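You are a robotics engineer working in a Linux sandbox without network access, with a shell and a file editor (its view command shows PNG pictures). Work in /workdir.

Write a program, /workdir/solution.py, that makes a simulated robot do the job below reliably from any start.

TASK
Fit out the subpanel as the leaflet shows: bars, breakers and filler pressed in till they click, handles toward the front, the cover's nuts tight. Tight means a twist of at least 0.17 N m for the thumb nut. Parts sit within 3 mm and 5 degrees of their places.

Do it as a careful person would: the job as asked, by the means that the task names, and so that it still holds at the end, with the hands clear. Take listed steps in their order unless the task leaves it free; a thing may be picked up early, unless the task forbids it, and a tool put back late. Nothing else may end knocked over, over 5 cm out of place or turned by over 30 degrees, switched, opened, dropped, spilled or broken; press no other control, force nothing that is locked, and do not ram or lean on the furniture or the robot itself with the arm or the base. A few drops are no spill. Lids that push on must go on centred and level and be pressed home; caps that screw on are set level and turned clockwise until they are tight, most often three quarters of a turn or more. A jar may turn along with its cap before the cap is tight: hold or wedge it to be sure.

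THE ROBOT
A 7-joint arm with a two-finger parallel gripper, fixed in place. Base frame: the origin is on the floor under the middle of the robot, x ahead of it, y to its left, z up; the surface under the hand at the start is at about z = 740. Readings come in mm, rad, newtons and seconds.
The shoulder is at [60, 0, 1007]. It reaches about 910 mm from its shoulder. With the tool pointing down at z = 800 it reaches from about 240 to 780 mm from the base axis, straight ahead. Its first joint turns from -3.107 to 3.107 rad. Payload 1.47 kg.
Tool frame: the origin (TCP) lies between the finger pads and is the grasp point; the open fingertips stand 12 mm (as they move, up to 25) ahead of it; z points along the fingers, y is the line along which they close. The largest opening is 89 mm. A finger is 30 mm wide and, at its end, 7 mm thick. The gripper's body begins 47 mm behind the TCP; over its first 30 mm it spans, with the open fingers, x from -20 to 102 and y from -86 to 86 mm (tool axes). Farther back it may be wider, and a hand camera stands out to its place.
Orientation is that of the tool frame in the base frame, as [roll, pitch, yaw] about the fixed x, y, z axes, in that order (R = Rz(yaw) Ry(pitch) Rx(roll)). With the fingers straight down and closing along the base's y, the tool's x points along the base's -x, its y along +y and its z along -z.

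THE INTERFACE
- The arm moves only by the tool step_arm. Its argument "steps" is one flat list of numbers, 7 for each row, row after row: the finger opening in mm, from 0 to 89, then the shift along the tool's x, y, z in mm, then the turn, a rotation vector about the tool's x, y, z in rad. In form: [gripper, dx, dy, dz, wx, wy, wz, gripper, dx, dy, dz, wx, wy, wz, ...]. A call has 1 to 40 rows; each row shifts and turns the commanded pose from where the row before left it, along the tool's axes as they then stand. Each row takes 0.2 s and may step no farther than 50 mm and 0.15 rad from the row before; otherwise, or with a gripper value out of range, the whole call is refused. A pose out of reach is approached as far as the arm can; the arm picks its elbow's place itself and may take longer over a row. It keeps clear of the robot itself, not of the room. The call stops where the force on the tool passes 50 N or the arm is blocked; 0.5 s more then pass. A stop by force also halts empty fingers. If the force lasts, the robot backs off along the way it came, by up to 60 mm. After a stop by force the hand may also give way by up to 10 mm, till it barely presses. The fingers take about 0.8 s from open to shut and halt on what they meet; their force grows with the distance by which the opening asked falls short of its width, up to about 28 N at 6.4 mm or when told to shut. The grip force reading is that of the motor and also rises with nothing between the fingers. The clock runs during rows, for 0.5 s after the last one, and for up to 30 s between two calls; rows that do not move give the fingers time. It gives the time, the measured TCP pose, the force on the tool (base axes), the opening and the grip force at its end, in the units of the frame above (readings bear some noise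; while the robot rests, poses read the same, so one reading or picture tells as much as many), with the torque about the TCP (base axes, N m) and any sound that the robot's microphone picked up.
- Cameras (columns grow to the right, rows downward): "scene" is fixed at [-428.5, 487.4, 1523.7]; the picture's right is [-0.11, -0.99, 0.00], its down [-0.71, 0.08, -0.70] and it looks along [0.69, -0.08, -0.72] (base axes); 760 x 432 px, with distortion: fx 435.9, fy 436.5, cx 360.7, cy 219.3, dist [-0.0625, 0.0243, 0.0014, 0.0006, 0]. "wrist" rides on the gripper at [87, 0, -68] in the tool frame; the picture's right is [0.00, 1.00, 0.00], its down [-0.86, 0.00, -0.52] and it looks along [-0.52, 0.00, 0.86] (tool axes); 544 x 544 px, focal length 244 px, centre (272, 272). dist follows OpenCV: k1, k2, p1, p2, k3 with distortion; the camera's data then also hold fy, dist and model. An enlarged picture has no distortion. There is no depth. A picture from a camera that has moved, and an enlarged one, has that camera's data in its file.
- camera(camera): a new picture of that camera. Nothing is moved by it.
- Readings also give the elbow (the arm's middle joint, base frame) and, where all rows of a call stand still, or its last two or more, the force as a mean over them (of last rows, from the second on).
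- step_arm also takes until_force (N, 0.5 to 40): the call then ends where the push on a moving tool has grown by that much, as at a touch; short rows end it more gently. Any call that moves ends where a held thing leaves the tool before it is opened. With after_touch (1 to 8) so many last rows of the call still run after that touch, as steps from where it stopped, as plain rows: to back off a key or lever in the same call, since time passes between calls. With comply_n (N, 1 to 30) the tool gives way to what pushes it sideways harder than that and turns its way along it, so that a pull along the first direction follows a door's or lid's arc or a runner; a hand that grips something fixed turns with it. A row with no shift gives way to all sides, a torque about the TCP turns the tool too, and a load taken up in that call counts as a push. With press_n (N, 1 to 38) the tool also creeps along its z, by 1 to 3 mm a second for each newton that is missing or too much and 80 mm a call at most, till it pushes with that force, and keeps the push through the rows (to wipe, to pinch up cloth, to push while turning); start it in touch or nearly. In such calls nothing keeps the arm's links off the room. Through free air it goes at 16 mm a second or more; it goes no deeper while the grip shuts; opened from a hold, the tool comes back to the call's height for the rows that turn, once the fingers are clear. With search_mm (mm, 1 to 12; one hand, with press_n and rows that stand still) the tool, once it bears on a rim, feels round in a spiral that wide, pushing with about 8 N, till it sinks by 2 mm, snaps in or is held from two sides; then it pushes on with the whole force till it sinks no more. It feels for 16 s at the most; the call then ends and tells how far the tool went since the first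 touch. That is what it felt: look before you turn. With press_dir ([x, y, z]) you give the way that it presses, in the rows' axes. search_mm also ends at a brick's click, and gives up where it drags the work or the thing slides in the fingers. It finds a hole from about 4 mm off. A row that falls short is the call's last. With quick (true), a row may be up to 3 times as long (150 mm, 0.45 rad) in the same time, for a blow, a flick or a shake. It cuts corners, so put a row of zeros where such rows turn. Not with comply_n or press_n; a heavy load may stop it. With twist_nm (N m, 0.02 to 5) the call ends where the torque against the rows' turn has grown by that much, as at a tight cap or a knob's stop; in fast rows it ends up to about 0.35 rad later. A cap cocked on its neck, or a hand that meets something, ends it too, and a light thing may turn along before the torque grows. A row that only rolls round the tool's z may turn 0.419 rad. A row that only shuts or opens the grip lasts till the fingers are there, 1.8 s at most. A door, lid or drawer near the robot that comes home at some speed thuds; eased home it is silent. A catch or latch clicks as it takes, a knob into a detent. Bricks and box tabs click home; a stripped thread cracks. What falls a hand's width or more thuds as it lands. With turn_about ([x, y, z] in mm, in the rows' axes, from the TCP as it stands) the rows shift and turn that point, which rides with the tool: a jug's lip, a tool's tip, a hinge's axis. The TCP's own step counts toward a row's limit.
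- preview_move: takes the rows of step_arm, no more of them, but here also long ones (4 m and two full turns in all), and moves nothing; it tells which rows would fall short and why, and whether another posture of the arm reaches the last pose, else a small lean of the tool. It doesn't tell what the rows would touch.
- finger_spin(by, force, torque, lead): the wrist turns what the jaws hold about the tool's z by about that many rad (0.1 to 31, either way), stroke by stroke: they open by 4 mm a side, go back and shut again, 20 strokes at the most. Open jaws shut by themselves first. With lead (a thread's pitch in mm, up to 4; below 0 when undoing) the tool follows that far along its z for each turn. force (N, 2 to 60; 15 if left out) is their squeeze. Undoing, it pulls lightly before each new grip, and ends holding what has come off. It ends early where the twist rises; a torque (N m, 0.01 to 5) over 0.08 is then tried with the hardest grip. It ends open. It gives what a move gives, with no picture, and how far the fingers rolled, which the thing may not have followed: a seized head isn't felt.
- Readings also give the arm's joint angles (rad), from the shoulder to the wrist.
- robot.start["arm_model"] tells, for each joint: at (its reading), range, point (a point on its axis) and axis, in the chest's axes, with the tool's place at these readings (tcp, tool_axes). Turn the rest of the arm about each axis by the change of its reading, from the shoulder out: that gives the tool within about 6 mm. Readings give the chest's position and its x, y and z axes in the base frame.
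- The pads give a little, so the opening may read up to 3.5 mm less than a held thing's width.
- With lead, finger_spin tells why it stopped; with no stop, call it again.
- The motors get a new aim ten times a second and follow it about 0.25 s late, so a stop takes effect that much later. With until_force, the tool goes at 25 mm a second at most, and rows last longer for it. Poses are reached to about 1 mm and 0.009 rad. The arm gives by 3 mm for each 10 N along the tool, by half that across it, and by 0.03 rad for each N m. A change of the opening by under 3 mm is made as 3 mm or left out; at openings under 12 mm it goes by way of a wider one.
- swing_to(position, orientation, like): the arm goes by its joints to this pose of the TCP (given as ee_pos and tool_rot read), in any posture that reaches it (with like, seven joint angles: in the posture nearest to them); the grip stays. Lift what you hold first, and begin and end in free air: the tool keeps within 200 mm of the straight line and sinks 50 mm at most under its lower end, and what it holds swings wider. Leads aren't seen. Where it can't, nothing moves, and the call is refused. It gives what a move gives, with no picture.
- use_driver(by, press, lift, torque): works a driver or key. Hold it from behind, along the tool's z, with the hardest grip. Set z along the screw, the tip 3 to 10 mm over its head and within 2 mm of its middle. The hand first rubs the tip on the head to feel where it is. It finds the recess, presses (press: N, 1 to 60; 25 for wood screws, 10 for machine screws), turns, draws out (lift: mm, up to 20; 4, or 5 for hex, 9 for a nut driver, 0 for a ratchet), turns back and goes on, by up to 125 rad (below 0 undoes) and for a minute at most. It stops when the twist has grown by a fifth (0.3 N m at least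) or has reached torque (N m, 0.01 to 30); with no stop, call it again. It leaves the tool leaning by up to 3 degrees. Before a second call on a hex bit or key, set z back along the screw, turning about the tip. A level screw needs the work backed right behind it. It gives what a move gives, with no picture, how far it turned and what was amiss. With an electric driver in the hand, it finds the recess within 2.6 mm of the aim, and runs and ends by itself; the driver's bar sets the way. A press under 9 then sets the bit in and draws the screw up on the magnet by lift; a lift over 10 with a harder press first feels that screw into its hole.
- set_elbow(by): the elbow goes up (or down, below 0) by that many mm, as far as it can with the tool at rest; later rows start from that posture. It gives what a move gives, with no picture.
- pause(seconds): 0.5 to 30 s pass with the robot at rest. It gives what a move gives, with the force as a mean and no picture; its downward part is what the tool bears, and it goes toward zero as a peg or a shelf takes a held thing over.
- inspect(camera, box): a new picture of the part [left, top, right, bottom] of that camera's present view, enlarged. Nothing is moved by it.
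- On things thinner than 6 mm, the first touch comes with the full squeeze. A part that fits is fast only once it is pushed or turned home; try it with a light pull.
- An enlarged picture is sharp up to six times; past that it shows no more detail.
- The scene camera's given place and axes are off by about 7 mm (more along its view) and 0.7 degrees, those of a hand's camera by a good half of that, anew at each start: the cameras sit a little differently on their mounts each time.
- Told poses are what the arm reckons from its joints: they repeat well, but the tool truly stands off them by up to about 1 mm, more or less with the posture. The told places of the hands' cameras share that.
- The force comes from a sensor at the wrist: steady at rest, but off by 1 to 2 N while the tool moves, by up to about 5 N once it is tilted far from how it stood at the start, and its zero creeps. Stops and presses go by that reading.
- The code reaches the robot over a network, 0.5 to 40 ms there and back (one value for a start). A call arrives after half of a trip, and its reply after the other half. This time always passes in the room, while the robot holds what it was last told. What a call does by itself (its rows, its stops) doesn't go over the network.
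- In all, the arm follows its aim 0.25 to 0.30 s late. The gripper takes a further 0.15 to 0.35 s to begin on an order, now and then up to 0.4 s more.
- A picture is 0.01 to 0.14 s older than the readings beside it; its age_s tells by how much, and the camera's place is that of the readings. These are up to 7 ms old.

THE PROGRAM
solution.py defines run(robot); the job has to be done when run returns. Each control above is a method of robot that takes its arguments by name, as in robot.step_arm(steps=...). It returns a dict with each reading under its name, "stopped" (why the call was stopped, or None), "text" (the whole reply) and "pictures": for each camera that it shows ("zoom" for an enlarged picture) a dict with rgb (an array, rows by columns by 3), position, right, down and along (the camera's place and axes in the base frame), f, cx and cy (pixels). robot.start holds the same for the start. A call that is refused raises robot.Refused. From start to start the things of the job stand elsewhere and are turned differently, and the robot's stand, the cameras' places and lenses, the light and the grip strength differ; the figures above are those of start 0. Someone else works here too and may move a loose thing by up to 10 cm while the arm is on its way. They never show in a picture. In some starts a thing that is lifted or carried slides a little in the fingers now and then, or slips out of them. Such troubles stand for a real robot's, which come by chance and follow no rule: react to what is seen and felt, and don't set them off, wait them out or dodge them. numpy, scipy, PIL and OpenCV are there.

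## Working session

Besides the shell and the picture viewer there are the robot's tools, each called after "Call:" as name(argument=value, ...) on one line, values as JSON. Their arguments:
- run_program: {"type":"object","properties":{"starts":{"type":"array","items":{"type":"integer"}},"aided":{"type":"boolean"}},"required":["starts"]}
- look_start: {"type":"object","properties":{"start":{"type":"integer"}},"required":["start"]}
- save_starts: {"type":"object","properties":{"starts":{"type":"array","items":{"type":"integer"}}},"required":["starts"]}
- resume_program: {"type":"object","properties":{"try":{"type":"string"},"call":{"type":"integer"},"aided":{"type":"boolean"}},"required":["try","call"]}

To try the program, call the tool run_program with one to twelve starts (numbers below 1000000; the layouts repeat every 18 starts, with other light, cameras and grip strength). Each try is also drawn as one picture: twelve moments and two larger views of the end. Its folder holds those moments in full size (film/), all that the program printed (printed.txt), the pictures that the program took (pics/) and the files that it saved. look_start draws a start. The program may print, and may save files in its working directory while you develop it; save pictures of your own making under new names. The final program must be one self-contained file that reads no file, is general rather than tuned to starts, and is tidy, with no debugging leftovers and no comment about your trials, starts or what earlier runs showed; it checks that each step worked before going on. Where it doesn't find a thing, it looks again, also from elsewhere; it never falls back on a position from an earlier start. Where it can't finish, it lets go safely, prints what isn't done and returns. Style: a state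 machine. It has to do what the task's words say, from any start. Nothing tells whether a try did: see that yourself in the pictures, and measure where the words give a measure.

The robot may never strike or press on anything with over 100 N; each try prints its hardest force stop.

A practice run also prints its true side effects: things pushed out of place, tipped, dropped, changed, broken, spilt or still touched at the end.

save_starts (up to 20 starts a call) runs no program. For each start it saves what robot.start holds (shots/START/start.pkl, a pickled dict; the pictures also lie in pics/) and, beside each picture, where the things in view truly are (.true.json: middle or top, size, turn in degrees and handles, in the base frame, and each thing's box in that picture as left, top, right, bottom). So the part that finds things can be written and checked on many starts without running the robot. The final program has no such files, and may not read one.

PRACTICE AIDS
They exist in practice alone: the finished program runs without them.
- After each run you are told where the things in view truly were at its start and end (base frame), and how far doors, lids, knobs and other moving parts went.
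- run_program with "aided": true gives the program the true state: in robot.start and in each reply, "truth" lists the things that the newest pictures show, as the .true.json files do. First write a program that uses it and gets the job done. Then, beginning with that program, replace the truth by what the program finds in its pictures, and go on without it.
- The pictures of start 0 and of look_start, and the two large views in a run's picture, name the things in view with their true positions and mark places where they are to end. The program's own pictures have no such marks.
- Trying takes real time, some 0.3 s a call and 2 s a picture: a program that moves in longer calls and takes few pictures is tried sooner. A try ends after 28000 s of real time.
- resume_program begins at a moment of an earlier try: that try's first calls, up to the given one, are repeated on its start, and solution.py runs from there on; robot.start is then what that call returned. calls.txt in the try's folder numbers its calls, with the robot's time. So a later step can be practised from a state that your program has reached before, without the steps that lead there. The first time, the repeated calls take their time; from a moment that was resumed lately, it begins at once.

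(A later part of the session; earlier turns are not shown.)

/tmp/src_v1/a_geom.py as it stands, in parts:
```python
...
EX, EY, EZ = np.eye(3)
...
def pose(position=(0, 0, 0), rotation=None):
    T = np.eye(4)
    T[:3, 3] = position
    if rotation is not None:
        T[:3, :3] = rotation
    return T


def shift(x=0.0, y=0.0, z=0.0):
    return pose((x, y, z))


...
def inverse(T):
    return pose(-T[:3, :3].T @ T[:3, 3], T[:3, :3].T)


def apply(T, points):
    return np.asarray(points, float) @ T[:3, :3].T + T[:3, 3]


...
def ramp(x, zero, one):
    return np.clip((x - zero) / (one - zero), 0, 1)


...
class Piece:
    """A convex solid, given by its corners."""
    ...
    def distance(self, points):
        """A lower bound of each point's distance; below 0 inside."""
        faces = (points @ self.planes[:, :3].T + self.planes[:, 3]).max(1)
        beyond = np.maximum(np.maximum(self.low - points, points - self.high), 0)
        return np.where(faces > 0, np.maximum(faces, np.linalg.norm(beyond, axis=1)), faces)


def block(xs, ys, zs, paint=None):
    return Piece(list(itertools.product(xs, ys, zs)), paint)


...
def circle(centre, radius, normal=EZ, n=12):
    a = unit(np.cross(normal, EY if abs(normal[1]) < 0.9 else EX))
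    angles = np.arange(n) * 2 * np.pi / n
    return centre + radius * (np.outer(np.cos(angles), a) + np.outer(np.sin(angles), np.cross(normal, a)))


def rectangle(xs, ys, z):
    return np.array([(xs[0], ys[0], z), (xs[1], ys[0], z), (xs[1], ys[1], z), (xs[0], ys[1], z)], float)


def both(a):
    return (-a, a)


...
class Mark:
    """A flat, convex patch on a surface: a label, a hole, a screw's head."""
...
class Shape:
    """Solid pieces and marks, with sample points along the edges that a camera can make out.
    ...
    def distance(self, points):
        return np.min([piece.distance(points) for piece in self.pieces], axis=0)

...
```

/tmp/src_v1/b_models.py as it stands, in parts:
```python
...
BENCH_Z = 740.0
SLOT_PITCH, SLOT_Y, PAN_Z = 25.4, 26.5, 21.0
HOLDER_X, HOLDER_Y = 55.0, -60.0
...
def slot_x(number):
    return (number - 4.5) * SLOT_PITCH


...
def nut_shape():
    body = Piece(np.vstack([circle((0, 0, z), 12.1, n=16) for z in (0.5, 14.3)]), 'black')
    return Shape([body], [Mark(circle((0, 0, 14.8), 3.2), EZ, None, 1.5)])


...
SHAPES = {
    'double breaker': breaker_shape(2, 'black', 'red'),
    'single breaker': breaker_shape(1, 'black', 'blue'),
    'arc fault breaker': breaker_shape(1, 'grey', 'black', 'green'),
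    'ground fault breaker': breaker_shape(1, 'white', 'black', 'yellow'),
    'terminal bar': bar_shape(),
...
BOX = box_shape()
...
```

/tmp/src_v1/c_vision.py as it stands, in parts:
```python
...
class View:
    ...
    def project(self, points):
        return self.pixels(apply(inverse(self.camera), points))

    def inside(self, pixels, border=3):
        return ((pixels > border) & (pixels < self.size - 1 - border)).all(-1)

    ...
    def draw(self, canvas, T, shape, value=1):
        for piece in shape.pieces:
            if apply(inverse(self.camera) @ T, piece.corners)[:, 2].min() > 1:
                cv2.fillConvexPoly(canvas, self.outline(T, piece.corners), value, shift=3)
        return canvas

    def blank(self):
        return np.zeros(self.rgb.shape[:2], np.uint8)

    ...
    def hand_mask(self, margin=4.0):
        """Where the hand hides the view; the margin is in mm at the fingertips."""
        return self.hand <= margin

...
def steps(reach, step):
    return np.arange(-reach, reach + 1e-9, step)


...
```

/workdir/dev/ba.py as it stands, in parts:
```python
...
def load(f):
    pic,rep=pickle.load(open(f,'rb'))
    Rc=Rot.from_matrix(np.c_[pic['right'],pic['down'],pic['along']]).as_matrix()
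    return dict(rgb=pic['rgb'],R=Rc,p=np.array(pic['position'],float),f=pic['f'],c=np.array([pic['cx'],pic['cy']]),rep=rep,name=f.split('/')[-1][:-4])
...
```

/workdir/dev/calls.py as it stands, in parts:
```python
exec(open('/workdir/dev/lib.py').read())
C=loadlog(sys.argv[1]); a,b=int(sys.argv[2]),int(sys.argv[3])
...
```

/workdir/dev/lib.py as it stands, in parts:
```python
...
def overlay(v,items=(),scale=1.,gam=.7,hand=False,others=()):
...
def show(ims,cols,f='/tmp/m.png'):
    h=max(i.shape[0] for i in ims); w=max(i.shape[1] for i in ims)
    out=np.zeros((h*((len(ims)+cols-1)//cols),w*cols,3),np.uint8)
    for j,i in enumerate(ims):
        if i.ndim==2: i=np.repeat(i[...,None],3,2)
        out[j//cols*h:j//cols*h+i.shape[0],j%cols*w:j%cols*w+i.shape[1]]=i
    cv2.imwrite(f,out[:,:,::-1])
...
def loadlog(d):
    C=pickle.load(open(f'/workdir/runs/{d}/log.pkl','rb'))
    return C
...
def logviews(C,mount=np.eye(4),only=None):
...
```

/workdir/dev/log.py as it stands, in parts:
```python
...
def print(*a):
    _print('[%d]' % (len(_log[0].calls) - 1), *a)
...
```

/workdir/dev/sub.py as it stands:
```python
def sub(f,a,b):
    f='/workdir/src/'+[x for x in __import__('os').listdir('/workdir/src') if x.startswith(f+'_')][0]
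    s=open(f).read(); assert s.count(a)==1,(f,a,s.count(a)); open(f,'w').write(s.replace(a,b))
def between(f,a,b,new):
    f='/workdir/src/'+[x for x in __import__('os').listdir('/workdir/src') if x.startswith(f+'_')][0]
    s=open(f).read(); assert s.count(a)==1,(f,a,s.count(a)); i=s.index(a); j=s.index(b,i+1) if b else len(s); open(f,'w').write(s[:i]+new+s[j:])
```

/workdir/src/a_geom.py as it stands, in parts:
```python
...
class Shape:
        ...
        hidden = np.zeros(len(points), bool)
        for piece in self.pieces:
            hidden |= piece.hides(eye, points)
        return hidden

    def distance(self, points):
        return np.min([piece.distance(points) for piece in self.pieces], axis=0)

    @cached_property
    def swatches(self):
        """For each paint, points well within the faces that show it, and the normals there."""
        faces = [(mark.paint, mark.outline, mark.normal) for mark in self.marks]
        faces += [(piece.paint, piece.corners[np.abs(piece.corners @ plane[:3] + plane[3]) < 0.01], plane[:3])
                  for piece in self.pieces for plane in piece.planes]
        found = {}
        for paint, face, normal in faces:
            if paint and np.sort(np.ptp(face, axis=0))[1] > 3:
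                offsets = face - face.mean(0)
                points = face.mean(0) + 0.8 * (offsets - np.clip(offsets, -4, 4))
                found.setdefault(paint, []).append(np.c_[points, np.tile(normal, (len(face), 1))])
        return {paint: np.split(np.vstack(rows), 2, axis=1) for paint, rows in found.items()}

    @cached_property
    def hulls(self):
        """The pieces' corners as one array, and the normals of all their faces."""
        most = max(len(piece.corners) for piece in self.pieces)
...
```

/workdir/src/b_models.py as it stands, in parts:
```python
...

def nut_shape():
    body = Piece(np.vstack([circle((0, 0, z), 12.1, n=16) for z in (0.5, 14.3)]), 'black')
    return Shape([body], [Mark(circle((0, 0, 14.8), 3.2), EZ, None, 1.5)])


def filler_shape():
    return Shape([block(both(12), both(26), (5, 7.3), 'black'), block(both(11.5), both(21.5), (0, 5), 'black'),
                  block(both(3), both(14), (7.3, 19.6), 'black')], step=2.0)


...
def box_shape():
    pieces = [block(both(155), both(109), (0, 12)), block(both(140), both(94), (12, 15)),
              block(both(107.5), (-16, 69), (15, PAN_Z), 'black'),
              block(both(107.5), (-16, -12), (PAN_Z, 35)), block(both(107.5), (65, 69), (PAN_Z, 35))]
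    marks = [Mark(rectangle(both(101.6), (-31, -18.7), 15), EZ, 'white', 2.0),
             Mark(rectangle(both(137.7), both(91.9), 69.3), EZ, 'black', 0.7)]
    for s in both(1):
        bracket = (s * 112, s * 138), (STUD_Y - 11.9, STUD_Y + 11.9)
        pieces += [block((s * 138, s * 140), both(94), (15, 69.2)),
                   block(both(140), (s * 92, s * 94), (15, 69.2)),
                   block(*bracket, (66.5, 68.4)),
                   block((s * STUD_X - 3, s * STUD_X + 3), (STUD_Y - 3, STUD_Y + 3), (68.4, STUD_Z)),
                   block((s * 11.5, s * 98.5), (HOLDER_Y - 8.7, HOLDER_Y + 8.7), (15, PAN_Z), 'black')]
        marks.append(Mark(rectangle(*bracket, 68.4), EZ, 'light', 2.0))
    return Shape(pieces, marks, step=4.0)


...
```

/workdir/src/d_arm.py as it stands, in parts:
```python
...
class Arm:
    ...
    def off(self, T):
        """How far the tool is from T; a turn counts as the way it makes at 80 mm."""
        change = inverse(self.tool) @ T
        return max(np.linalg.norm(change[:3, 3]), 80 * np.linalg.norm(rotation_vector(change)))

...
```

Call:
run_program(starts=[1,9])

```text
start 1: the program ran to its end; ended at 552 s after 423 calls; force stops 0; side effects: none; picture: runs/017_start1/film.png
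truly, at the start (base frame, mm): panel cover middle [450.0, 295.0, 769.0], turned -180.0 degrees; terminal bar middle [297.0, 58.0, 745.0], turned 139.0 degrees; terminal bar middle [301.0, -91.0, 745.0], turned -19.0 degrees; double breaker middle [578.0, -372.0, 774.0], turned -68.0 degrees; arc fault breaker middle [392.0, -185.0, 774.0], turned -93.0 degrees; single breaker middle [462.0, -240.0, 774.0], turned -93.0 degrees; ground fault breaker middle [308.0, -377.0, 752.0], turned -45.0 degrees; single breaker middle [448.0, -318.0, 774.0], turned -90.0 degrees; arc fault breaker middle [581.0, -220.0, 752.0], turned -121.0 degrees; filler plate middle [474.0, -452.0, 750.0], turned -29.0 degrees; thumb nut middle [279.0, -208.0, 747.0], turned -79.0 degrees; thumb nut middle [288.0, -149.0, 747.0], turned -155.0 degrees
truly, at the end (base frame, mm): panel cover middle [323.0, 3.0, 792.0], turned -90.0 degrees; terminal bar middle [431.0, 2.0, 771.0], turned 10.0 degrees; terminal bar middle [301.0, -91.0, 745.0], turned -19.0 degrees; double breaker middle [533.0, 28.0, 799.0], turned -180.0 degrees; arc fault breaker middle [392.0, -185.0, 774.0], turned -93.0 degrees; single breaker middle [423.0, -22.0, 786.0], turned -150.0 degrees; ground fault breaker middle [478.0, -40.0, 786.0], turned 0.0 degrees; single breaker middle [427.0, 52.0, 783.0], turned 16.0 degrees; arc fault breaker middle [511.0, -105.0, 784.0], turned 100.0 degrees; filler plate middle [419.0, 66.0, 805.0], turned 127.0 degrees; thumb nut middle [279.0, -208.0, 747.0], turned -79.0 degrees; thumb nut middle [330.0, -199.0, 747.0], turned -157.0 degrees; subpanel leaflet middle [737.0, 148.0, 873.0], turned -97.0 degrees
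 0.59  2.   -0.33] 42.1 [-1.1  0.   0.1] [-0.61  0.74 -0.02  1.43  0.02  0.97  0.56]
[181] dropped ('double breaker', (131, 144), (168, 181))
[188] study single breaker True [ 0.09 -0.15 -0.63] 0.54 [0.88, 0.47, 0.22, 0.47, 0.22, 0.23]
[191]   hover [ 0.39  0.79 -0.17] 0.6 234 [-0.76  0.17  0.07  2.   -0.01  0.97  0.9 ]
[196]   take [ 0.3  -0.08  0.3 ] [ 5.59 -3.   -0.79] 42.1 [ 0.2 -0.5  0.4] [-0.69  0.34 -0.01  2.09 -0.01  0.72  0.89]
[216] dropped ('single breaker', (168, 181), (203, 216))
[223] study filler plate True [-0.83  0.61 -0.47] 0.45 [0.91]
[226]   hover [ 0.15 -0.72 -0.12] 0.6 126 [-0.85  0.56  0.02  1.52 -0.01  1.05  1.25]
[235]   take [-0.65 -0.39 -0.89] [ 1.59 -0.    0.26] 6.0 [-0.5 -0.7  0.1] [-0.84  0.71  0.    1.59 -0.    0.84  1.25]
[255] dropped ('filler plate', (203, 216), (242, 255))
[262] study terminal bar False [-0.03 -0.03 -0.37] 0.57 [0.97, 0.04]
[265]   hover [0.43 0.09 0.09] 0.75 157 [ 0.18 -0.62 -0.01  2.89 -0.01  0.87  0.89]
[272]   take [ 0.38 -0.91  0.25] [-1.59 -7.   -0.19] 17.9 [-0.5 -0.1  0.2] [ 0.17 -0.23  0.    3.   -0.01  0.37  0.89]
[292] dropped ('terminal bar', (242, 255), (279, 292))
[299] study single breaker True [ 0.38 -0.28 -0.15] 0.58 [0.88, 0.47, 0.24, 0.47, 0.24, 0.23]
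[302]   hover [-0.07  0.75 -0.17] 0.59 234 [-0.58  0.07  0.03  2.13  0.    0.95  1.06]
[312]   take [ 0.58 -1.   -0.78] [ 4.58  4.02 -7.33] 42.1 [-0.2 -0.1 -0.1] [-0.56  0.25  0.02  2.23 -0.01  0.68  1.09]
[332] dropped ('single breaker', (279, 292), (319, 332))
[339] study terminal bar False [ 0.2   0.44 -0.57] 0.55 [0.97, 0.03]
[339]    other thumb nut 0.01 163
[339] setback the thumb nut is not where it was
[347] study arc fault breaker False [ 0.03  0.39 -1.11] 0.5 [0.1, 0.1, 0.61, 0.47, 0.49, 0.36]
[350]   hover [-0.13 -0.28 -0.16] 0.8 186 [-0.45  0.43  0.01  1.79 -0.01  0.92  1.66]
[359]   take [ 0.03 -0.07 -0.55] [-0.41 -4.   -0.36] 74.1 [-1.5  0.1  0.2] [-0.43  0.6  -0.    1.84 -0.    0.7   1.66]
[379] dropped ('arc fault breaker', (319, 332), (366, 379))
[386] study thumb nut True [-0.16 -0.34 -0.3 ] 0.53 [0.93]
[386]    other thumb nut 0.01 161
[386] setback the thumb nut is not where it was
[394] study panel cover True [0.34 0.12 0.74] 0.57 [0.73, 0.26]
[397]   hover [-0.46 -0.41 -0.72] 0.8 441 [ 0.73  0.23 -0.03  1.99  0.01  0.93  0.69]
[403]   take [ 0.03 -0.07 -0.79] [3.6  5.   1.39] 8.1 [-0.4 -0.2  0.4] [ 0.72  0.41 -0.02  2.06  0.01  0.67  0.69]
[423] dropped ('panel cover', (366, 379), (410, 423))
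cpu 15 calls 424 pics 101

start 9: the program ran to its end; ended at 630 s after 482 calls; force stops 0; side effects: sub cover on the floor; picture: runs/017_start9/film.png
truly, at the start (base frame, mm): panel cover middle [617.0, 410.0, 769.0], turned 12.0 degrees; terminal bar middle [445.0, 208.0, 745.0], turned 45.0 degrees; terminal bar middle [472.0, 56.0, 745.0], turned -87.0 degrees; double breaker middle [729.0, -232.0, 774.0], turned -98.0 degrees; arc fault breaker middle [594.0, -55.0, 774.0], turned -88.0 degrees; single breaker middle [748.0, -140.0, 774.0], turned -92.0 degrees; ground fault breaker middle [579.0, -249.0, 774.0], turned -64.0 degrees; single breaker middle [610.0, -130.0, 774.0], turned -59.0 degrees; arc fault breaker middle [745.0, -49.0, 774.0], turned -106.0 degrees; filler plate middle [445.0, -176.0, 750.0], turned -14.0 degrees; thumb nut middle [464.0, -27.0, 747.0], turned -73.0 degrees; thumb nut middle [532.0, -177.0, 747.0], turned -155.0 degrees
truly, at the end (base frame, mm): panel cover middle [46.0, 236.0, 35.0], turned -20.0 degrees; terminal bar middle [625.0, 77.0, 777.0], turned 90.0 degrees; terminal bar middle [422.0, 19.0, 745.0], turned -85.0 degrees; double breaker middle [585.0, 140.0, 794.0], turned 179.0 degrees; arc fault breaker middle [594.0, -55.0, 774.0], turned -88.0 degrees; single breaker middle [666.0, 245.0, 784.0], turned 93.0 degrees; ground fault breaker middle [665.0, 198.0, 806.0], turned -99.0 degrees; single breaker middle [611.0, 69.0, 789.0], turned 0.0 degrees; arc fault breaker middle [681.0, 126.0, 786.0], turned 0.0 degrees; filler plate middle [665.0, 174.0, 774.0], turned 91.0 degrees; thumb nut middle [639.0, 154.0, 775.0], turned -127.0 degrees; subpanel leaflet middle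 [921.0, 251.0, 873.0], turned -93.0 degrees
 0.4, 0.13, 0.76, 0.27]
[239]   hover [-0.5   0.38 -0.2 ] 0.57 255 [-0.44  0.41 -0.01  1.66  0.01  1.07  0.66]
[248]   take [ 0.23 -0.24  0.05] [ 0.59  3.   -4.24] 42.2 [-0.1  0.1  0. ] [-0.43  0.55 -0.02  1.76  0.02  0.84  0.66]
[268] dropped ('ground fault breaker', (216, 229), (255, 268))
[275] study double breaker True [ 0.23 -0.49 -0.36] 0.58 [0.85, 0.46]
[278]   hover [ 0.13 -0.04 -0.32] 0.75 283 [-0.24  1.06 -0.26  0.73  0.24  1.37  2.86]
[287]   take [ 0.05 -0.04 -0.45] [ 3.59 -0.    0.71] 50.2 [ 0.6 -0.1 -0.3] [-0.22  1.15 -0.26  0.84  0.26  1.17  2.85]
[307] dropped ('double breaker', (255, 268), (294, 307))
[314] study terminal bar False [ 0.28  0.02 -0.45] 0.68 [0.97, 0.03]
[317]   hover [ 0.12 -0.06  0.04] 0.72 156 [ 0.43  0.03  0.06  2.31 -0.    0.8   2.85]
[326]   take [0.35 0.32 0.61] [ 0.59 -2.   -0.23] 17.9 [ 0.1 -0.1 -0.4] [ 0.5   0.27 -0.01  2.36  0.01  0.51  2.85]
[346] dropped ('terminal bar', (294, 307), (333, 346))
[353] study terminal bar False [-0.07  0.17 -1.05] 0.66 [0.96, 0.03]
[356]   hover [ 0.35 -0.02  0.07] 0.73 156 [ 0.27 -0.04 -0.14  2.39 -0.01  0.79 -1.49]
[362]   take [-0.02  0.36 -0.02] [ 3.59 -1.   -2.29] 0.0 [ 0.   0.1 -0.2] [ 0.26  0.21 -0.12  2.46  0.06  0.47 -1.53]
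[362] setback the terminal bar is not in the fingers as it should be
[372] study thumb nut True [ 0.31  0.   -0.42] 0.61 [0.89]
[375]   hover [-0.02 -0.41  0.02] 0.74 93 [-0.39  0.22  0.04  2.05 -0.01  0.87 -0.24]
[384]   take [-0.36  0.32  0.23] [-5.58 -5.01 -4.22] 24.7 [-0.1  0.  -0.2] [-0.39  0.41  0.03  2.11 -0.01  0.62 -0.25]
[404] dropped ('thumb nut', (333, 346), (391, 404))
[411] study single breaker True [ 0.4  -0.58 -0.38] 0.61 [0.87, 0.47, 0.22, 0.48, 0.22, 0.24]
[414]   hover [ 0.13 -0.36 -0.18] 0.67 236 [-0.23  0.38 -0.02  1.71  0.01  1.05  0.79]
[420]   take [-0.19  0.67  0.43] [ 3.59  2.   -0.54] 42.2 [ 0.   0.1 -0.1] [-0.22  0.52 -0.02  1.8   0.01  0.83  0.79]
[440] dropped ('single breaker', (391, 404), (427, 440))
[447] study arc fault breaker True [ 0.23 -0.1  -0.19] 0.58 [0.13, 0.13, 0.82, 0.31, 0.39, 0.06]
[447]    other terminal bar 0.02 166
[447] setback the terminal bar is not where it was
[455] study panel cover True [0.26 0.29 0.02] 0.62 [0.69, 0.31]
[458]   hover [ 0.16 -0.34 -0.27] 0.79 479 [ 0.58  0.83  0.02  1.05 -0.01  1.26  0.38]
[462]   take [ 0.09 -0.16  0.32] [ 1.59  3.   -1.91] 8.0 [0.  0.2 0.1] [ 0.58  0.94  0.02  1.15 -0.02  1.05  0.38]
[482] dropped ('panel cover', (427, 440), (469, 482))
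cpu 17 calls 483 pics 113
```

```bash
cd /workdir; cat > /tmp/h.py <<'E'
exec(open('/workdir/dev/lib.py').read())
ims=[]
for d in ('017_start1','017_start9'):
    C=loadlog(d); P,M,D=pickle.load(open(f'runs/{d}/drops.pkl','rb'))
    for kind,a,b in D:
        V=logviews(C,M,range(b[0]+1,b[1]+1))[-4:]
        print(d,kind,[(v.n,round(v.f),round(np.degrees(np.arccos(-v.camera[2,2])))) for v in V])
        v=V[3]; im=overlay(v,[],.75,.7)[50:350]; cv2.putText(im,kind,(5,15),0,.5,(255,0,0),1); ims.append(im)
show(ims,4)
E
rm -f /tmp/m.png; python /tmp/h.py
```

```text
017_start1 ground fault breaker [(135, 500, 31), (138, 478, 1), (141, 500, 31), (144, 390, 31)]
017_start1 double breaker [(172, 500, 31), (175, 480, 0), (178, 502, 31), (181, 389, 31)]
017_start1 single breaker [(207, 500, 31), (210, 478, 0), (213, 502, 31), (216, 389, 31)]
017_start1 filler plate [(246, 500, 31), (249, 478, 1), (252, 500, 31), (255, 390, 31)]
017_start1 terminal bar [(283, 502, 31), (286, 478, 1), (289, 502, 31), (292, 390, 31)]
017_start1 single breaker [(323, 498, 31), (326, 478, 0), (329, 500, 31), (332, 389, 31)]
017_start1 arc fault breaker [(370, 502, 31), (373, 478, 0), (376, 498, 31), (379, 390, 31)]
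017_start1 panel cover [(414, 502, 31), (417, 478, 1), (420, 502, 31), (423, 390, 31)]
017_start9 arc fault breaker [(111, 480, 31), (114, 428, 17), (117, 484, 31), (120, 425, 31)]
017_start9 thumb nut [(148, 480, 31), (151, 429, 17), (154, 485, 31), (157, 425, 31)]
017_start9 single breaker [(183, 480, 31), (186, 429, 17), (189, 485, 31), (192, 426, 31)]
017_start9 filler plate [(220, 480, 32), (223, 430, 17), (226, 485, 31), (229, 424, 31)]
017_start9 ground fault breaker [(259, 480, 32), (262, 429, 16), (265, 485, 31), (268, 424, 31)]
017_start9 double breaker [(298, 478, 31), (301, 430, 17), (304, 485, 31), (307, 425, 32)]
017_start9 terminal bar [(337, 482, 31), (340, 430, 17), (343, 484, 31), (346, 425, 31)]
017_start9 thumb nut [(395, 478, 31), (398, 430, 17), (401, 485, 31), (404, 425, 32)]
017_start9 single breaker [(431, 480, 31), (434, 429, 17), (437, 487, 31), (440, 426, 32)]
017_start9 panel cover [(473, 480, 31), (476, 429, 17), (479, 485, 31), (482, 425, 31)]
```

View /tmp/m.png

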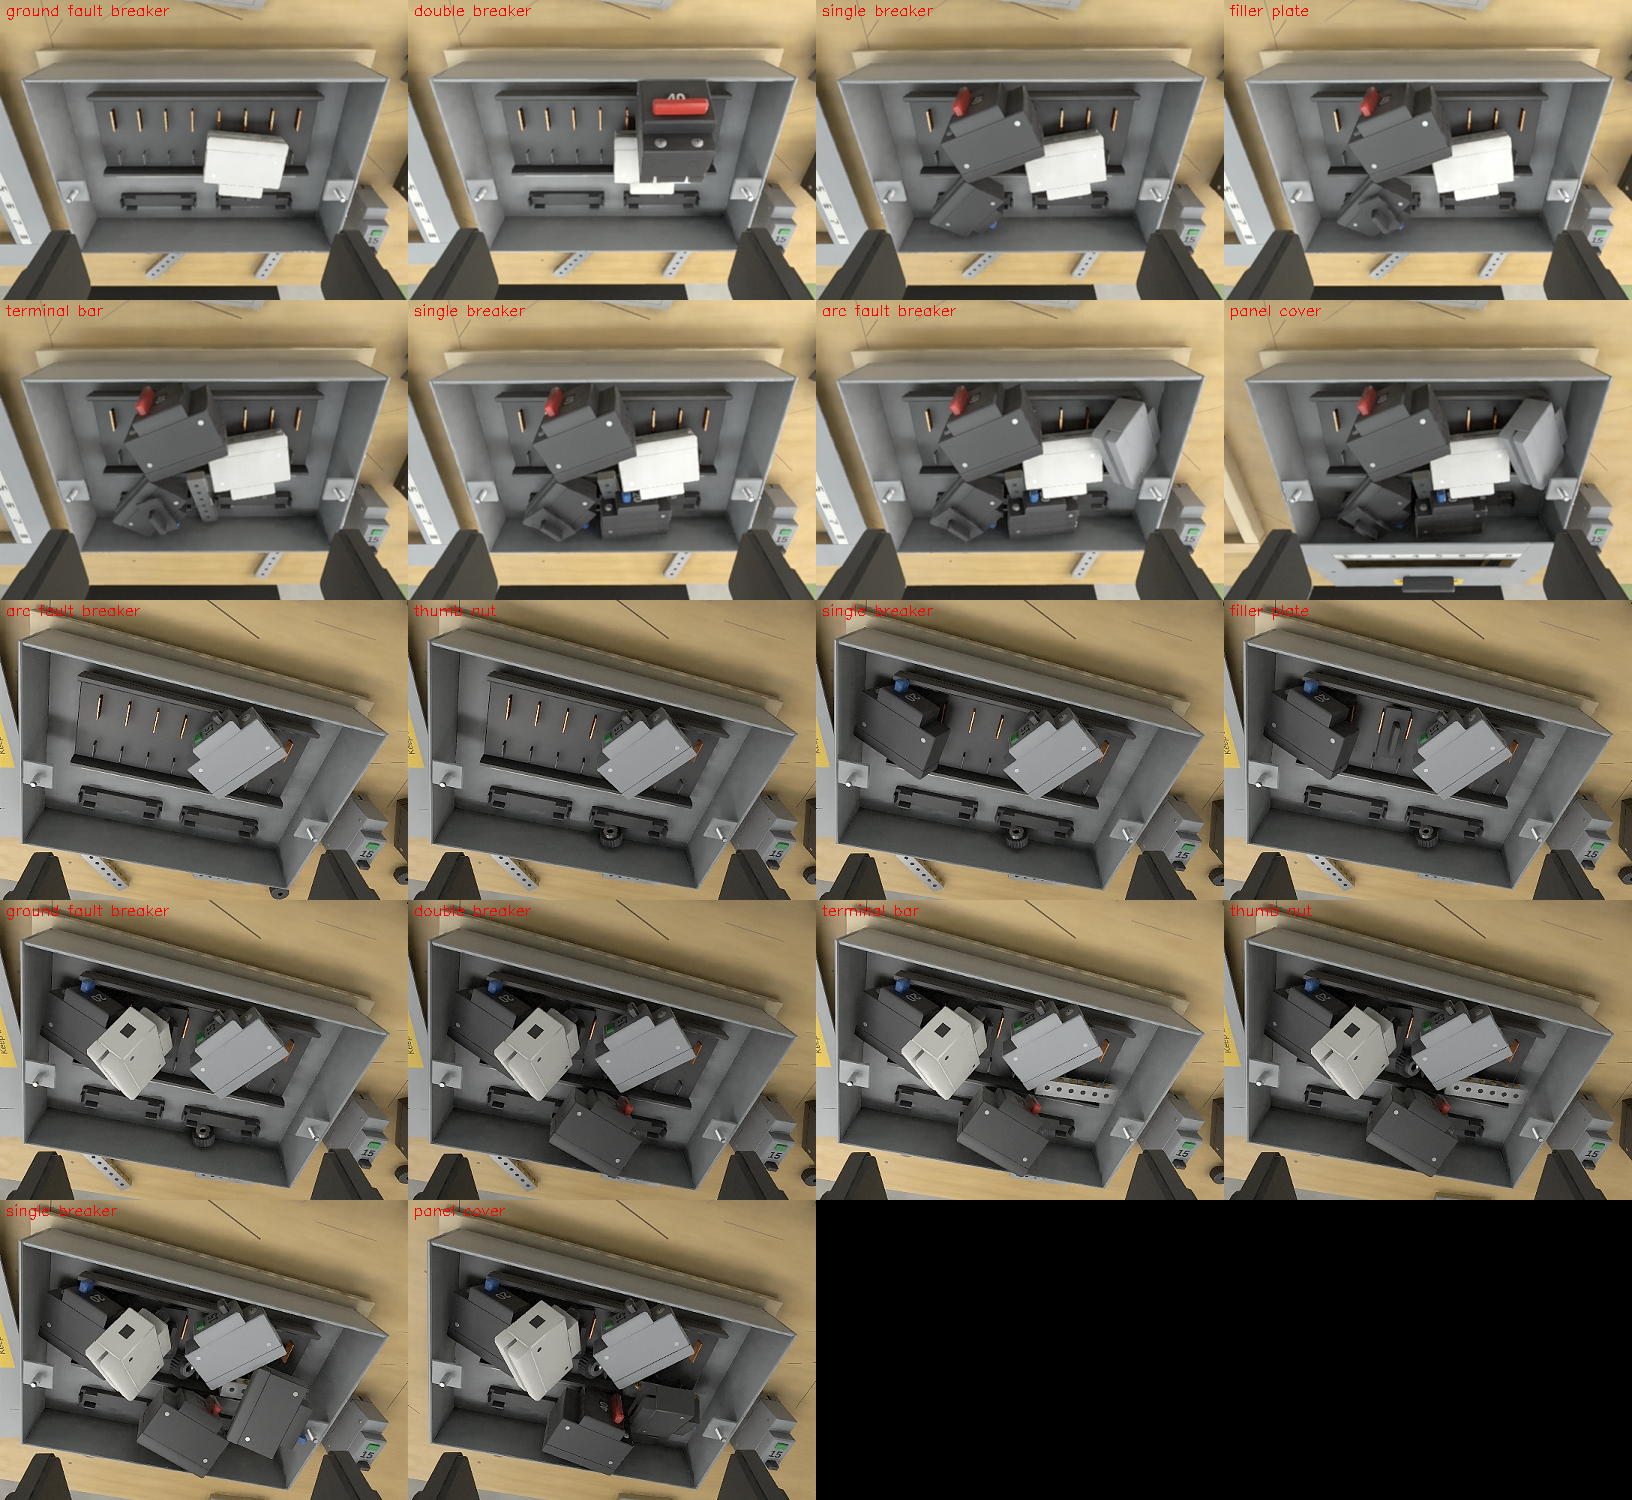

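```bash
cd /workdir; cat > /tmp/h.py <<'E'
exec(open('/workdir/dev/lib.py').read())
ims=[]
d='017_start9'
C=loadlog(d); P,M,D=pickle.load(open(f'runs/{d}/drops.pkl','rb'))
V=logviews(C,M,[148,151,154,157])
for v in V:
    c=v.project(apply(P,(42,-72,25))); s=5; im=overlay(v,[],s,.5); x,y=(c*s).astype(int); ims.append(im[max(0,y-200):y+200,x-200:x+200])
d='017_start1'
C=loadlog(d); P,M,D=pickle.load(open(f'runs/{d}/drops.pkl','rb'))
V=logviews(C,M,range(20,32))+logviews(C,M,range(100,112))
print([(v.n,v.f) for v in V])
stabs=Shape([block((slot_x(n)-.8,slot_x(n)+.8),ys,(21,31),'metal') for n in range(1,9) for ys in ((32,50),(-5,7))]+[block((s*55+a,s*55+b),(-68.7,-51.3),(21,29),'black') for s in (-1,1) for a,b in ((-43.5,-40.5),(40.5,43.5))])
out=[]
for v in logviews(C,M,[135,138]):
    c=v.project(apply(P,(-50,-10,25))); s=3; im=overlay(v,[(stabs,P),(BOX,P)],s,.6); x,y=(c*s).astype(int); out.append(im[max(0,y-400):y+400,max(0,x-400):x+400])
show(ims,4); a=cv2.imread('/tmp/m.png'); show(out,2); b=cv2.imread('/tmp/m.png'); cv2.imwrite('/tmp/m.png',np.vstack([a,b]))
E
rm -f /tmp/m.png; python /tmp/h.py
```

```text
[(22, 511.4), (25, 349.9), (28, 507.5), (31, 438.8), (104, 244.4), (107, 244.4)]
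```

View /tmp/m.png

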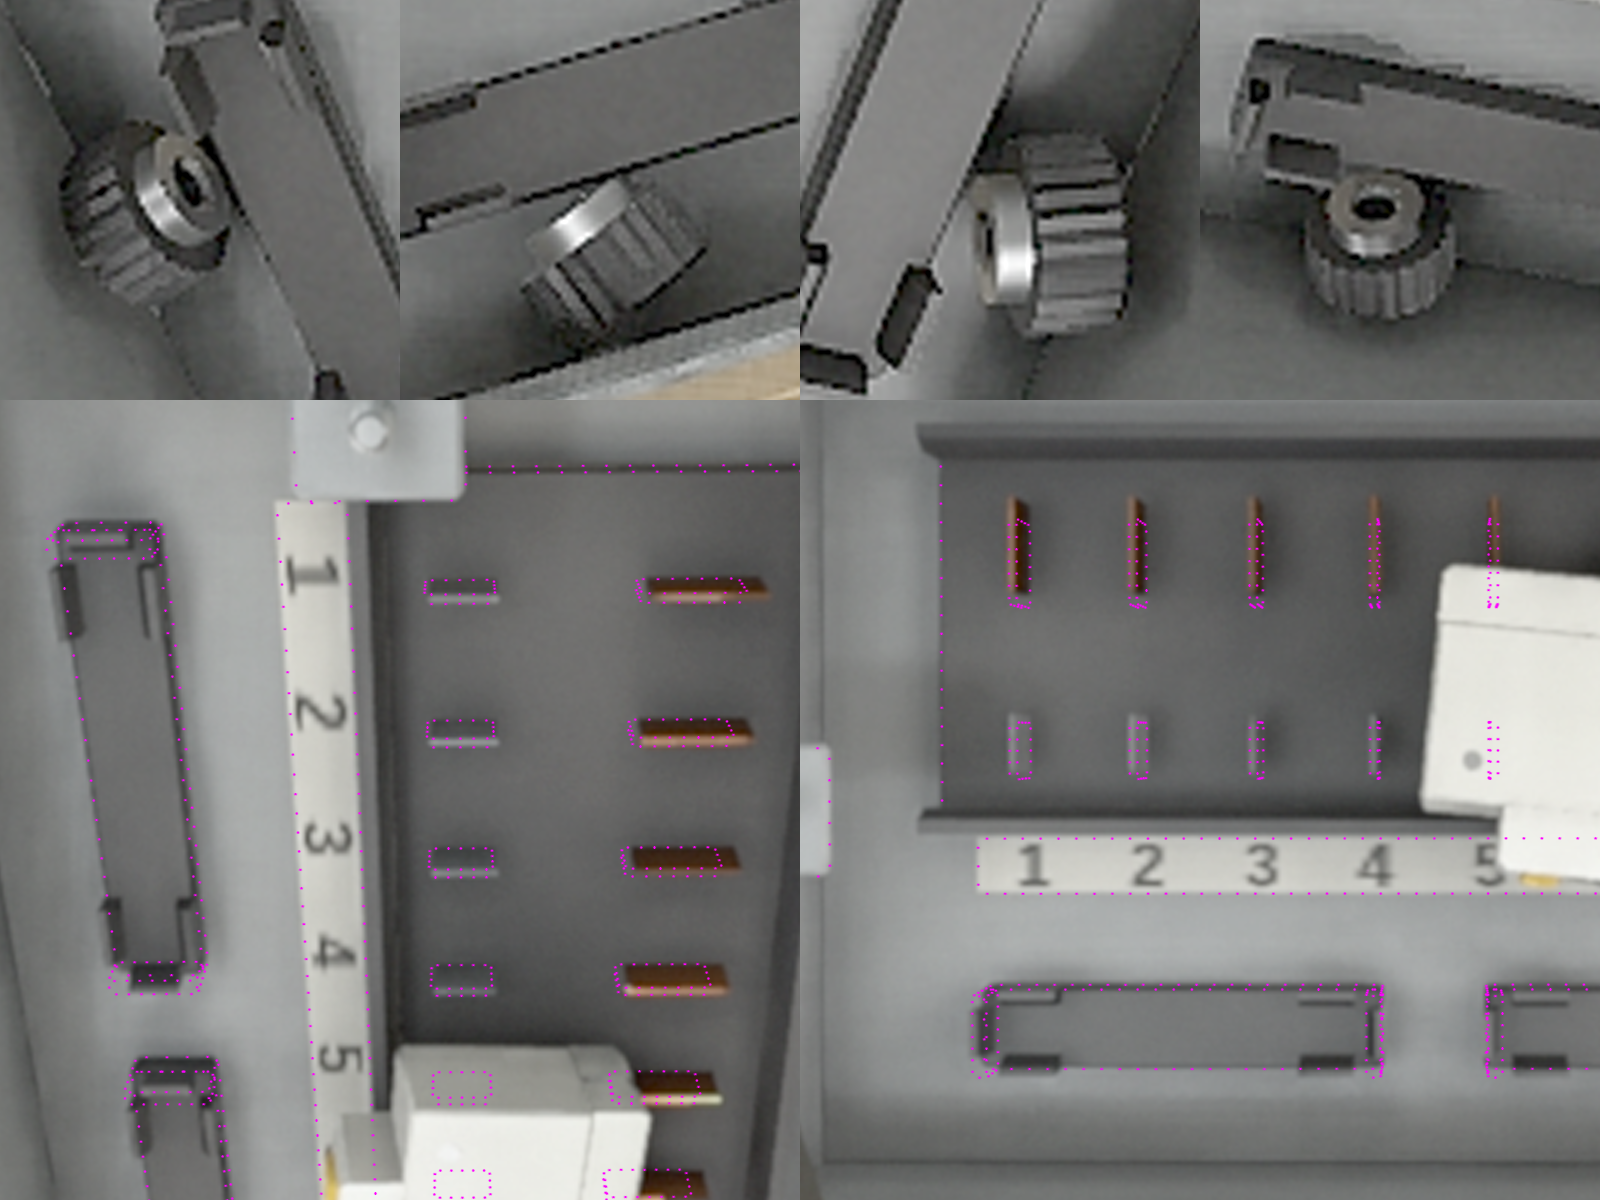

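```bash
cd /workdir; python - <<'E'
exec(open('dev/sub.py').read())
between('b','def nut_shape','def filler_shape','''def nut_shape():
    head, boss = (Piece(np.vstack([circle((0, 0, z), radius, n=n) for z in zs]), paint)
                  for radius, zs, n, paint in ((12.0, (4.2, 14.3), 16, 'black'), (7.6, (0, 4.2), 12, 'metal')))
    return Shape([head, boss], [Mark(circle((0, 0, z), 3.0), s * EZ, None, 1.5) for s, z in ((1, 14.4), (-1, -0.1))])


''')
sub('b','''        marks.append(Mark(rectangle(*bracket, 68.4), EZ, 'light', 2.0))
''','''        pieces += [block((s * x, s * (x + 17)), (HOLDER_Y - 8, HOLDER_Y + 8), (PAN_Z, 29)) for x in (12, 81)]
        marks.append(Mark(rectangle(*bracket, 68.4), EZ, 'light', 2.0))
    pieces += [block(slot_x(n) + np.array(both(1)), ys, (PAN_Z, 31)) for n in range(1, 9) for ys in ((-5, 7.5), (34, 55))]
''')
E
cat > src/e_seek.py <<'E'


# ---------------------------------------------------------------- finding a part that lies anyhow

class Clue:
    """What a view shows that the known solids, or an earlier view from the same place, don't account for."""

    HEADINGS = np.arange(8) * np.pi / 8

    def __init__(self, view, solids, before=None):
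        self.view = view
        free = ~view.hand_mask(3)
        if before is None:
            known = view.blank()
            for shape, T in solids:
                view.draw(known, T, shape)
            free &= cv2.dilate(known, np.ones((5, 5), np.uint8)) == 0
            strange, old = 1 - view.wood, [view.blank()] * len(self.HEADINGS)
        else:
            logs = self.aligned(before)
            change = np.maximum(view.logs - cv2.dilate(logs, np.ones((3, 3))), cv2.erode(logs, np.ones((3, 3))) - view.logs)
            strange = ramp(change.max(2), 0.03, 0.15) * (1 - view.wood)
            old = [cv2.dilate(np.uint8(edges), np.ones((5, 5), np.uint8)) for edges in self.edges(logs, 0.7, 0.45)]
        self.strange = np.float32(np.pad((1.5 * strange - 0.5) * free, 1)[:-2, :-2])
        free &= cv2.dilate(np.float32(strange), np.ones((7, 7))) > 0.4
        self.distances = np.array([cv2.distanceTransform(np.uint8(~(edges & free & (gone == 0))), cv2.DIST_L2, 3)
                                   for edges, gone in zip(self.edges(view.logs, 1.0, 0.3), old)]).clip(0, 1e3)

    def aligned(self, before):
        """The earlier picture, shifted and brightened to match."""
        view = self.view
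        middle = apply(view.camera, EZ * (view.camera[2, 3] - BENCH_Z - 35) / -view.camera[2, 2])
        square = middle + rectangle(both(80), both(80), 0)
        warp = cv2.getPerspectiveTransform(*(np.float32(v.project(square)) for v in (before, view)))
        logs = cv2.warpPerspective(before.logs, warp, tuple(view.size), borderMode=cv2.BORDER_REPLICATE)
        return logs + np.median(view.logs - logs, axis=(0, 1))

    def edges(self, logs, threshold, tolerance):
        """For each heading, the pixels with an edge that runs about that way."""
        dx, dy = (np.int16(cv2.Sobel(cv2.GaussianBlur(logs, (0, 0), 0.7), cv2.CV_32F, *order) * 1000) for order in ((1, 0), (0, 1)))
        found = cv2.Canny(dx, dy, 70 * threshold, 140 * threshold, L2gradient=True) > 0
        dx, dy = np.float32(dx), np.float32(dy)
        angle = np.arctan2(-2 * (dx * dy).sum(2), (dy ** 2 - dx ** 2).sum(2)) / 2
        return [found & (np.cos(2 * (angle - way)) > np.cos(2 * tolerance)) for way in self.HEADINGS]

    def cells(self, local):
        """The rows and columns of points in the camera's frame; 0, 0 for those out of the picture."""
        pixels = self.view.pixels(local)
        column, row = np.moveaxis(np.int32(pixels + 0.5) * self.view.inside(pixels)[..., None], -1, 0)
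        return row, column

    def merit(self, shape, rotations, middles, width):
        """How well each of many poses of a shape explains the clue, if its edges may be a width off."""
        to_camera = inverse(self.view.camera)
        R, t = np.float32(to_camera[:3, :3] @ rotations).swapaxes(1, 2), np.float32(apply(to_camera, middles))[:, None]
        i, inner = shape.sparse
        points, tangents, left, right = (np.float32(v) @ R for v in (
            shape.points[i] - shape.middle, shape.tangents[i], shape.left[i], shape.right[i]))
        points += t
        a, b = (np.einsum('nki,nki->nk', points, normals) < 0 for normals in (left, right))
        along = tangents[..., :2] - points[..., :2] * (tangents[..., 2:] / points[..., 2:])
        ways = np.int32(np.arctan2(along[..., 1], along[..., 0]) * 8 / np.pi + 16.5) % 8
        miss = self.distances[(ways, *self.cells(points))] * points[..., 2] / (self.view.f * width)
        weights = np.where(a & b, 0.6, a | b) * np.hypot(along[..., 0], along[..., 1])
        edges = (weights * (1 / (1 + miss ** 2) - 0.1)).mean(1)
        return 2 * edges + 0.3 * self.strange[self.cells(np.float32(inner) @ R + t)].mean(1)


def likely_middles(shape, clues, centre, reach, floor):
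    """Points round a centre at which the clues suggest a thing of this size, and how strongly, from 0 to 1."""
    cell = 4.0
    grid = np.stack(np.meshgrid(steps(reach, cell), steps(reach, cell), np.arange(0, 120, cell), indexing='ij'), -1)
    grid += (*centre[:2], floor)
    seen = np.sort([clue.strange[clue.cells(apply(inverse(clue.view.camera), grid))] for clue in clues], axis=0)
    volume = ndimage.gaussian_filter(seen[:-1].mean(0), min(shape.radius, 50) / cell / 4, mode='constant')
    best = np.argsort(-volume.ravel())[:int(min(shape.radius, 60) ** 2 / 2)]
    return grid.reshape(-1, 3)[best], volume.max()


def search_poses(shape, clues, middles, floor):
    """Poses that explain the clues: many random ones climb, and ever fewer are kept."""
    random = np.random.default_rng(0)
    rotations = Rotation.random(8000, random_state=random).as_matrix()
    middles = random.choice(middles, len(rotations))

    def merits(rotations, middles, width):
        sunk = floor - (rotations[:, 2] @ (shape.corners - shape.middle).T).min(1) - middles[:, 2]
        return sum(clue.merit(shape, rotations, middles, width) for clue in clues) - ramp(sunk, 3, 30)

    for width, keep, rounds in ((7, 1200, 10), (5, 400, 24), (3, 120, 40), (1.8, 40, 50)):
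        merit = merits(rotations, middles, width)
        best = np.argsort(-merit)[:keep]
        rotations, middles, merit = rotations[best], middles[best], merit[best]
        for _ in range(rounds):
            change = random.normal(size=(keep, 6)) * width * random.uniform(0.2, 1, (keep, 1))
            tries = Rotation.from_rotvec(change[:, 3:] * 1.5 / min(shape.radius, 80)).as_matrix() @ rotations, middles + change[:, :3] * 0.7
            tried = merits(*tries, width)
            better = tried > merit
            rotations[better], middles[better], merit[better] = tries[0][better], tries[1][better], tried[better]
    return [(merit[i], pose(middles[i], rotations[i]) @ shift(*-shape.middle)) for i in np.argsort(-merit)]
E
python - <<'E'
exec(open('/workdir/dev/sub.py').read())
sub('a','''    @cached_property
    def hulls''','''    @cached_property
    def sparse(self):
        """The numbers of a few edge samples that aren't buried, and some inner points, from the middle."""
        free = np.flatnonzero((self.distance(self.points + self.outward + 0.5 * self.left + 0.5 * self.right) > 0.2) & self.solid)
        body = self.pieces[0].corners
        inner = body.mean(0) + 0.7 * (body[::len(body) // 12 + 1] - body.mean(0))
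        return free[np.linspace(0, len(free) - 1, 64).astype(int)], np.vstack([inner, body.mean(0)]) - self.middle

    @cached_property
    def hulls''')
E
cat > /tmp/s.py <<'E'
exec(open('/workdir/dev/lib.py').read())
ims=[]
for d in sys.argv[1:]:
    C=loadlog(d); P,M,D=pickle.load(open(f'runs/{d}/drops.pkl','rb'))
    for kind,a,b in D[:-1]:
        A,B=[logviews(C,M,range(x[0]+1,x[1]+1))[-4:] for x in (a,b)]
        t=time.time(); clues=[Clue(v,[],u) for u,v in zip(A,B)]; t1=time.time()-t
        sh=SHAPES[kind]; mids,strength=likely_middles(sh,clues,P[:3,3],180,P[2,3]); t2=time.time()-t
        R=search_poses(sh,clues,mids,P[2,3])
        print(d,kind,round(strength,2),[round(float(m),2) for m,T in R[:40:5]],apply(inverse(P)@R[0][1],sh.middle),round(t1,1),round(t2,1),round(time.time()-t,1))
        v=B[1]; c=v.project(apply(R[0][1],sh.middle)); x,y=np.clip(c,100,444).astype(int)
        im=overlay(v,[(sh,R[0][1])],1.5,.6)[int(1.5*y)-150:int(1.5*y)+150,int(1.5*x)-150:int(1.5*x)+150]
        e=np.uint8(np.dstack([clues[1].strange*80+60]*3)); e[clues[1].distances.min(0)==0]=(255,255,0)
        ims.append(np.hstack([im,cv2.resize(e[y-100:y+100,x-100:x+100],(300,300))]))
show(ims,3)
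E
rm -f /tmp/m.png; python /tmp/s.py 017_start1 017_start9
```

```text
017_start1 ground fault breaker 0.99 [3.06, 2.92, 2.85, 2.8, 2.77, 2.74, 2.71, 2.61] [36.04  -0.771 45.31 ] 0.6 0.7 1.9
017_start1 double breaker 0.85 [2.59, 2.45, 2.39, 2.37, 2.36, 2.34, 2.3, 2.29] [49.158 52.565 62.098] 0.6 0.7 1.8
017_start1 single breaker 0.88 [2.47, 2.43, 2.37, 2.36, 2.3, 2.28, 2.27, 2.25] [54.819 50.537 42.386] 0.5 0.6 1.8
017_start1 filler plate 0.74 [3.27, 3.19, 3.19, 3.16, 3.13, 3.09, 3.06, 3.02] [-48.832 -40.386  65.997] 0.6 0.6 1.8
017_start1 terminal bar 0.45 [3.07, 2.92, 2.87, 2.85, 2.82, 2.79, 2.75, 2.72] [ -2.721 -51.231  34.406] 0.6 0.6 1.8
017_start1 single breaker 0.59 [2.28, 2.13, 1.95, 1.92, 1.89, 1.86, 1.84, 1.8] [ 22.943 -54.627  44.816] 0.6 0.6 1.9
017_start1 arc fault breaker 0.89 [2.77, 2.68, 2.61, 2.48, 2.46, 2.4, 2.39, 2.37] [103.607  33.622  44.462] 0.6 0.7 2.0
017_start9 arc fault breaker 0.97 [3.58, 3.51, 3.45, 3.39, 3.34, 3.27, 3.14, 3.07] [27.423 42.218 45.833] 0.6 0.7 1.9
017_start9 thumb nut 0.79 [2.8, 2.71, 2.68, 2.64, 2.56, 2.53, 2.51, 2.49] [ 40.27  -78.892  25.657] 0.6 0.7 1.9
017_start9 single breaker 0.77 [2.74, 2.52, 2.46, 2.43, 2.39, 2.36, 2.34, 2.33] [-92.658  34.382  38.654] 0.6 0.7 1.9
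017_start9 filler plate 0.49 [2.42, 2.3, 2.22, 2.17, 2.13, 2.12, 2.1, 2.07] [-28.73   38.004  38.998] 0.6 0.7 1.9
017_start9 ground fault breaker 0.9 [3.08, 2.95, 2.88, 2.8, 2.73, 2.6, 2.54, 2.52] [-47.716  32.755  65.35 ] 0.6 0.7 1.9
017_start9 double breaker 0.75 [2.34, 2.29, 2.23, 2.2, 2.18, 2.15, 2.12, 2.1] [ 13.891 -44.297  36.514] 0.6 0.7 2.0
017_start9 terminal bar 0.7 [2.89, 2.75, 2.71, 2.67, 2.62, 2.57, 2.49, 2.47] [77.444  1.419 39.283] 0.6 0.7 2.0
017_start9 thumb nut 0.53 [2.03, 1.99, 1.97, 1.94, 1.93, 1.92, 1.9, 1.88] [-6.568  6.727 35.905] 0.6 0.7 1.9
017_start9 single breaker 0.68 [2.72, 2.45, 2.39, 2.31, 2.28, 2.25, 2.22, 2.18] [86.195 -2.364 65.901] 0.6 0.7 1.8
```

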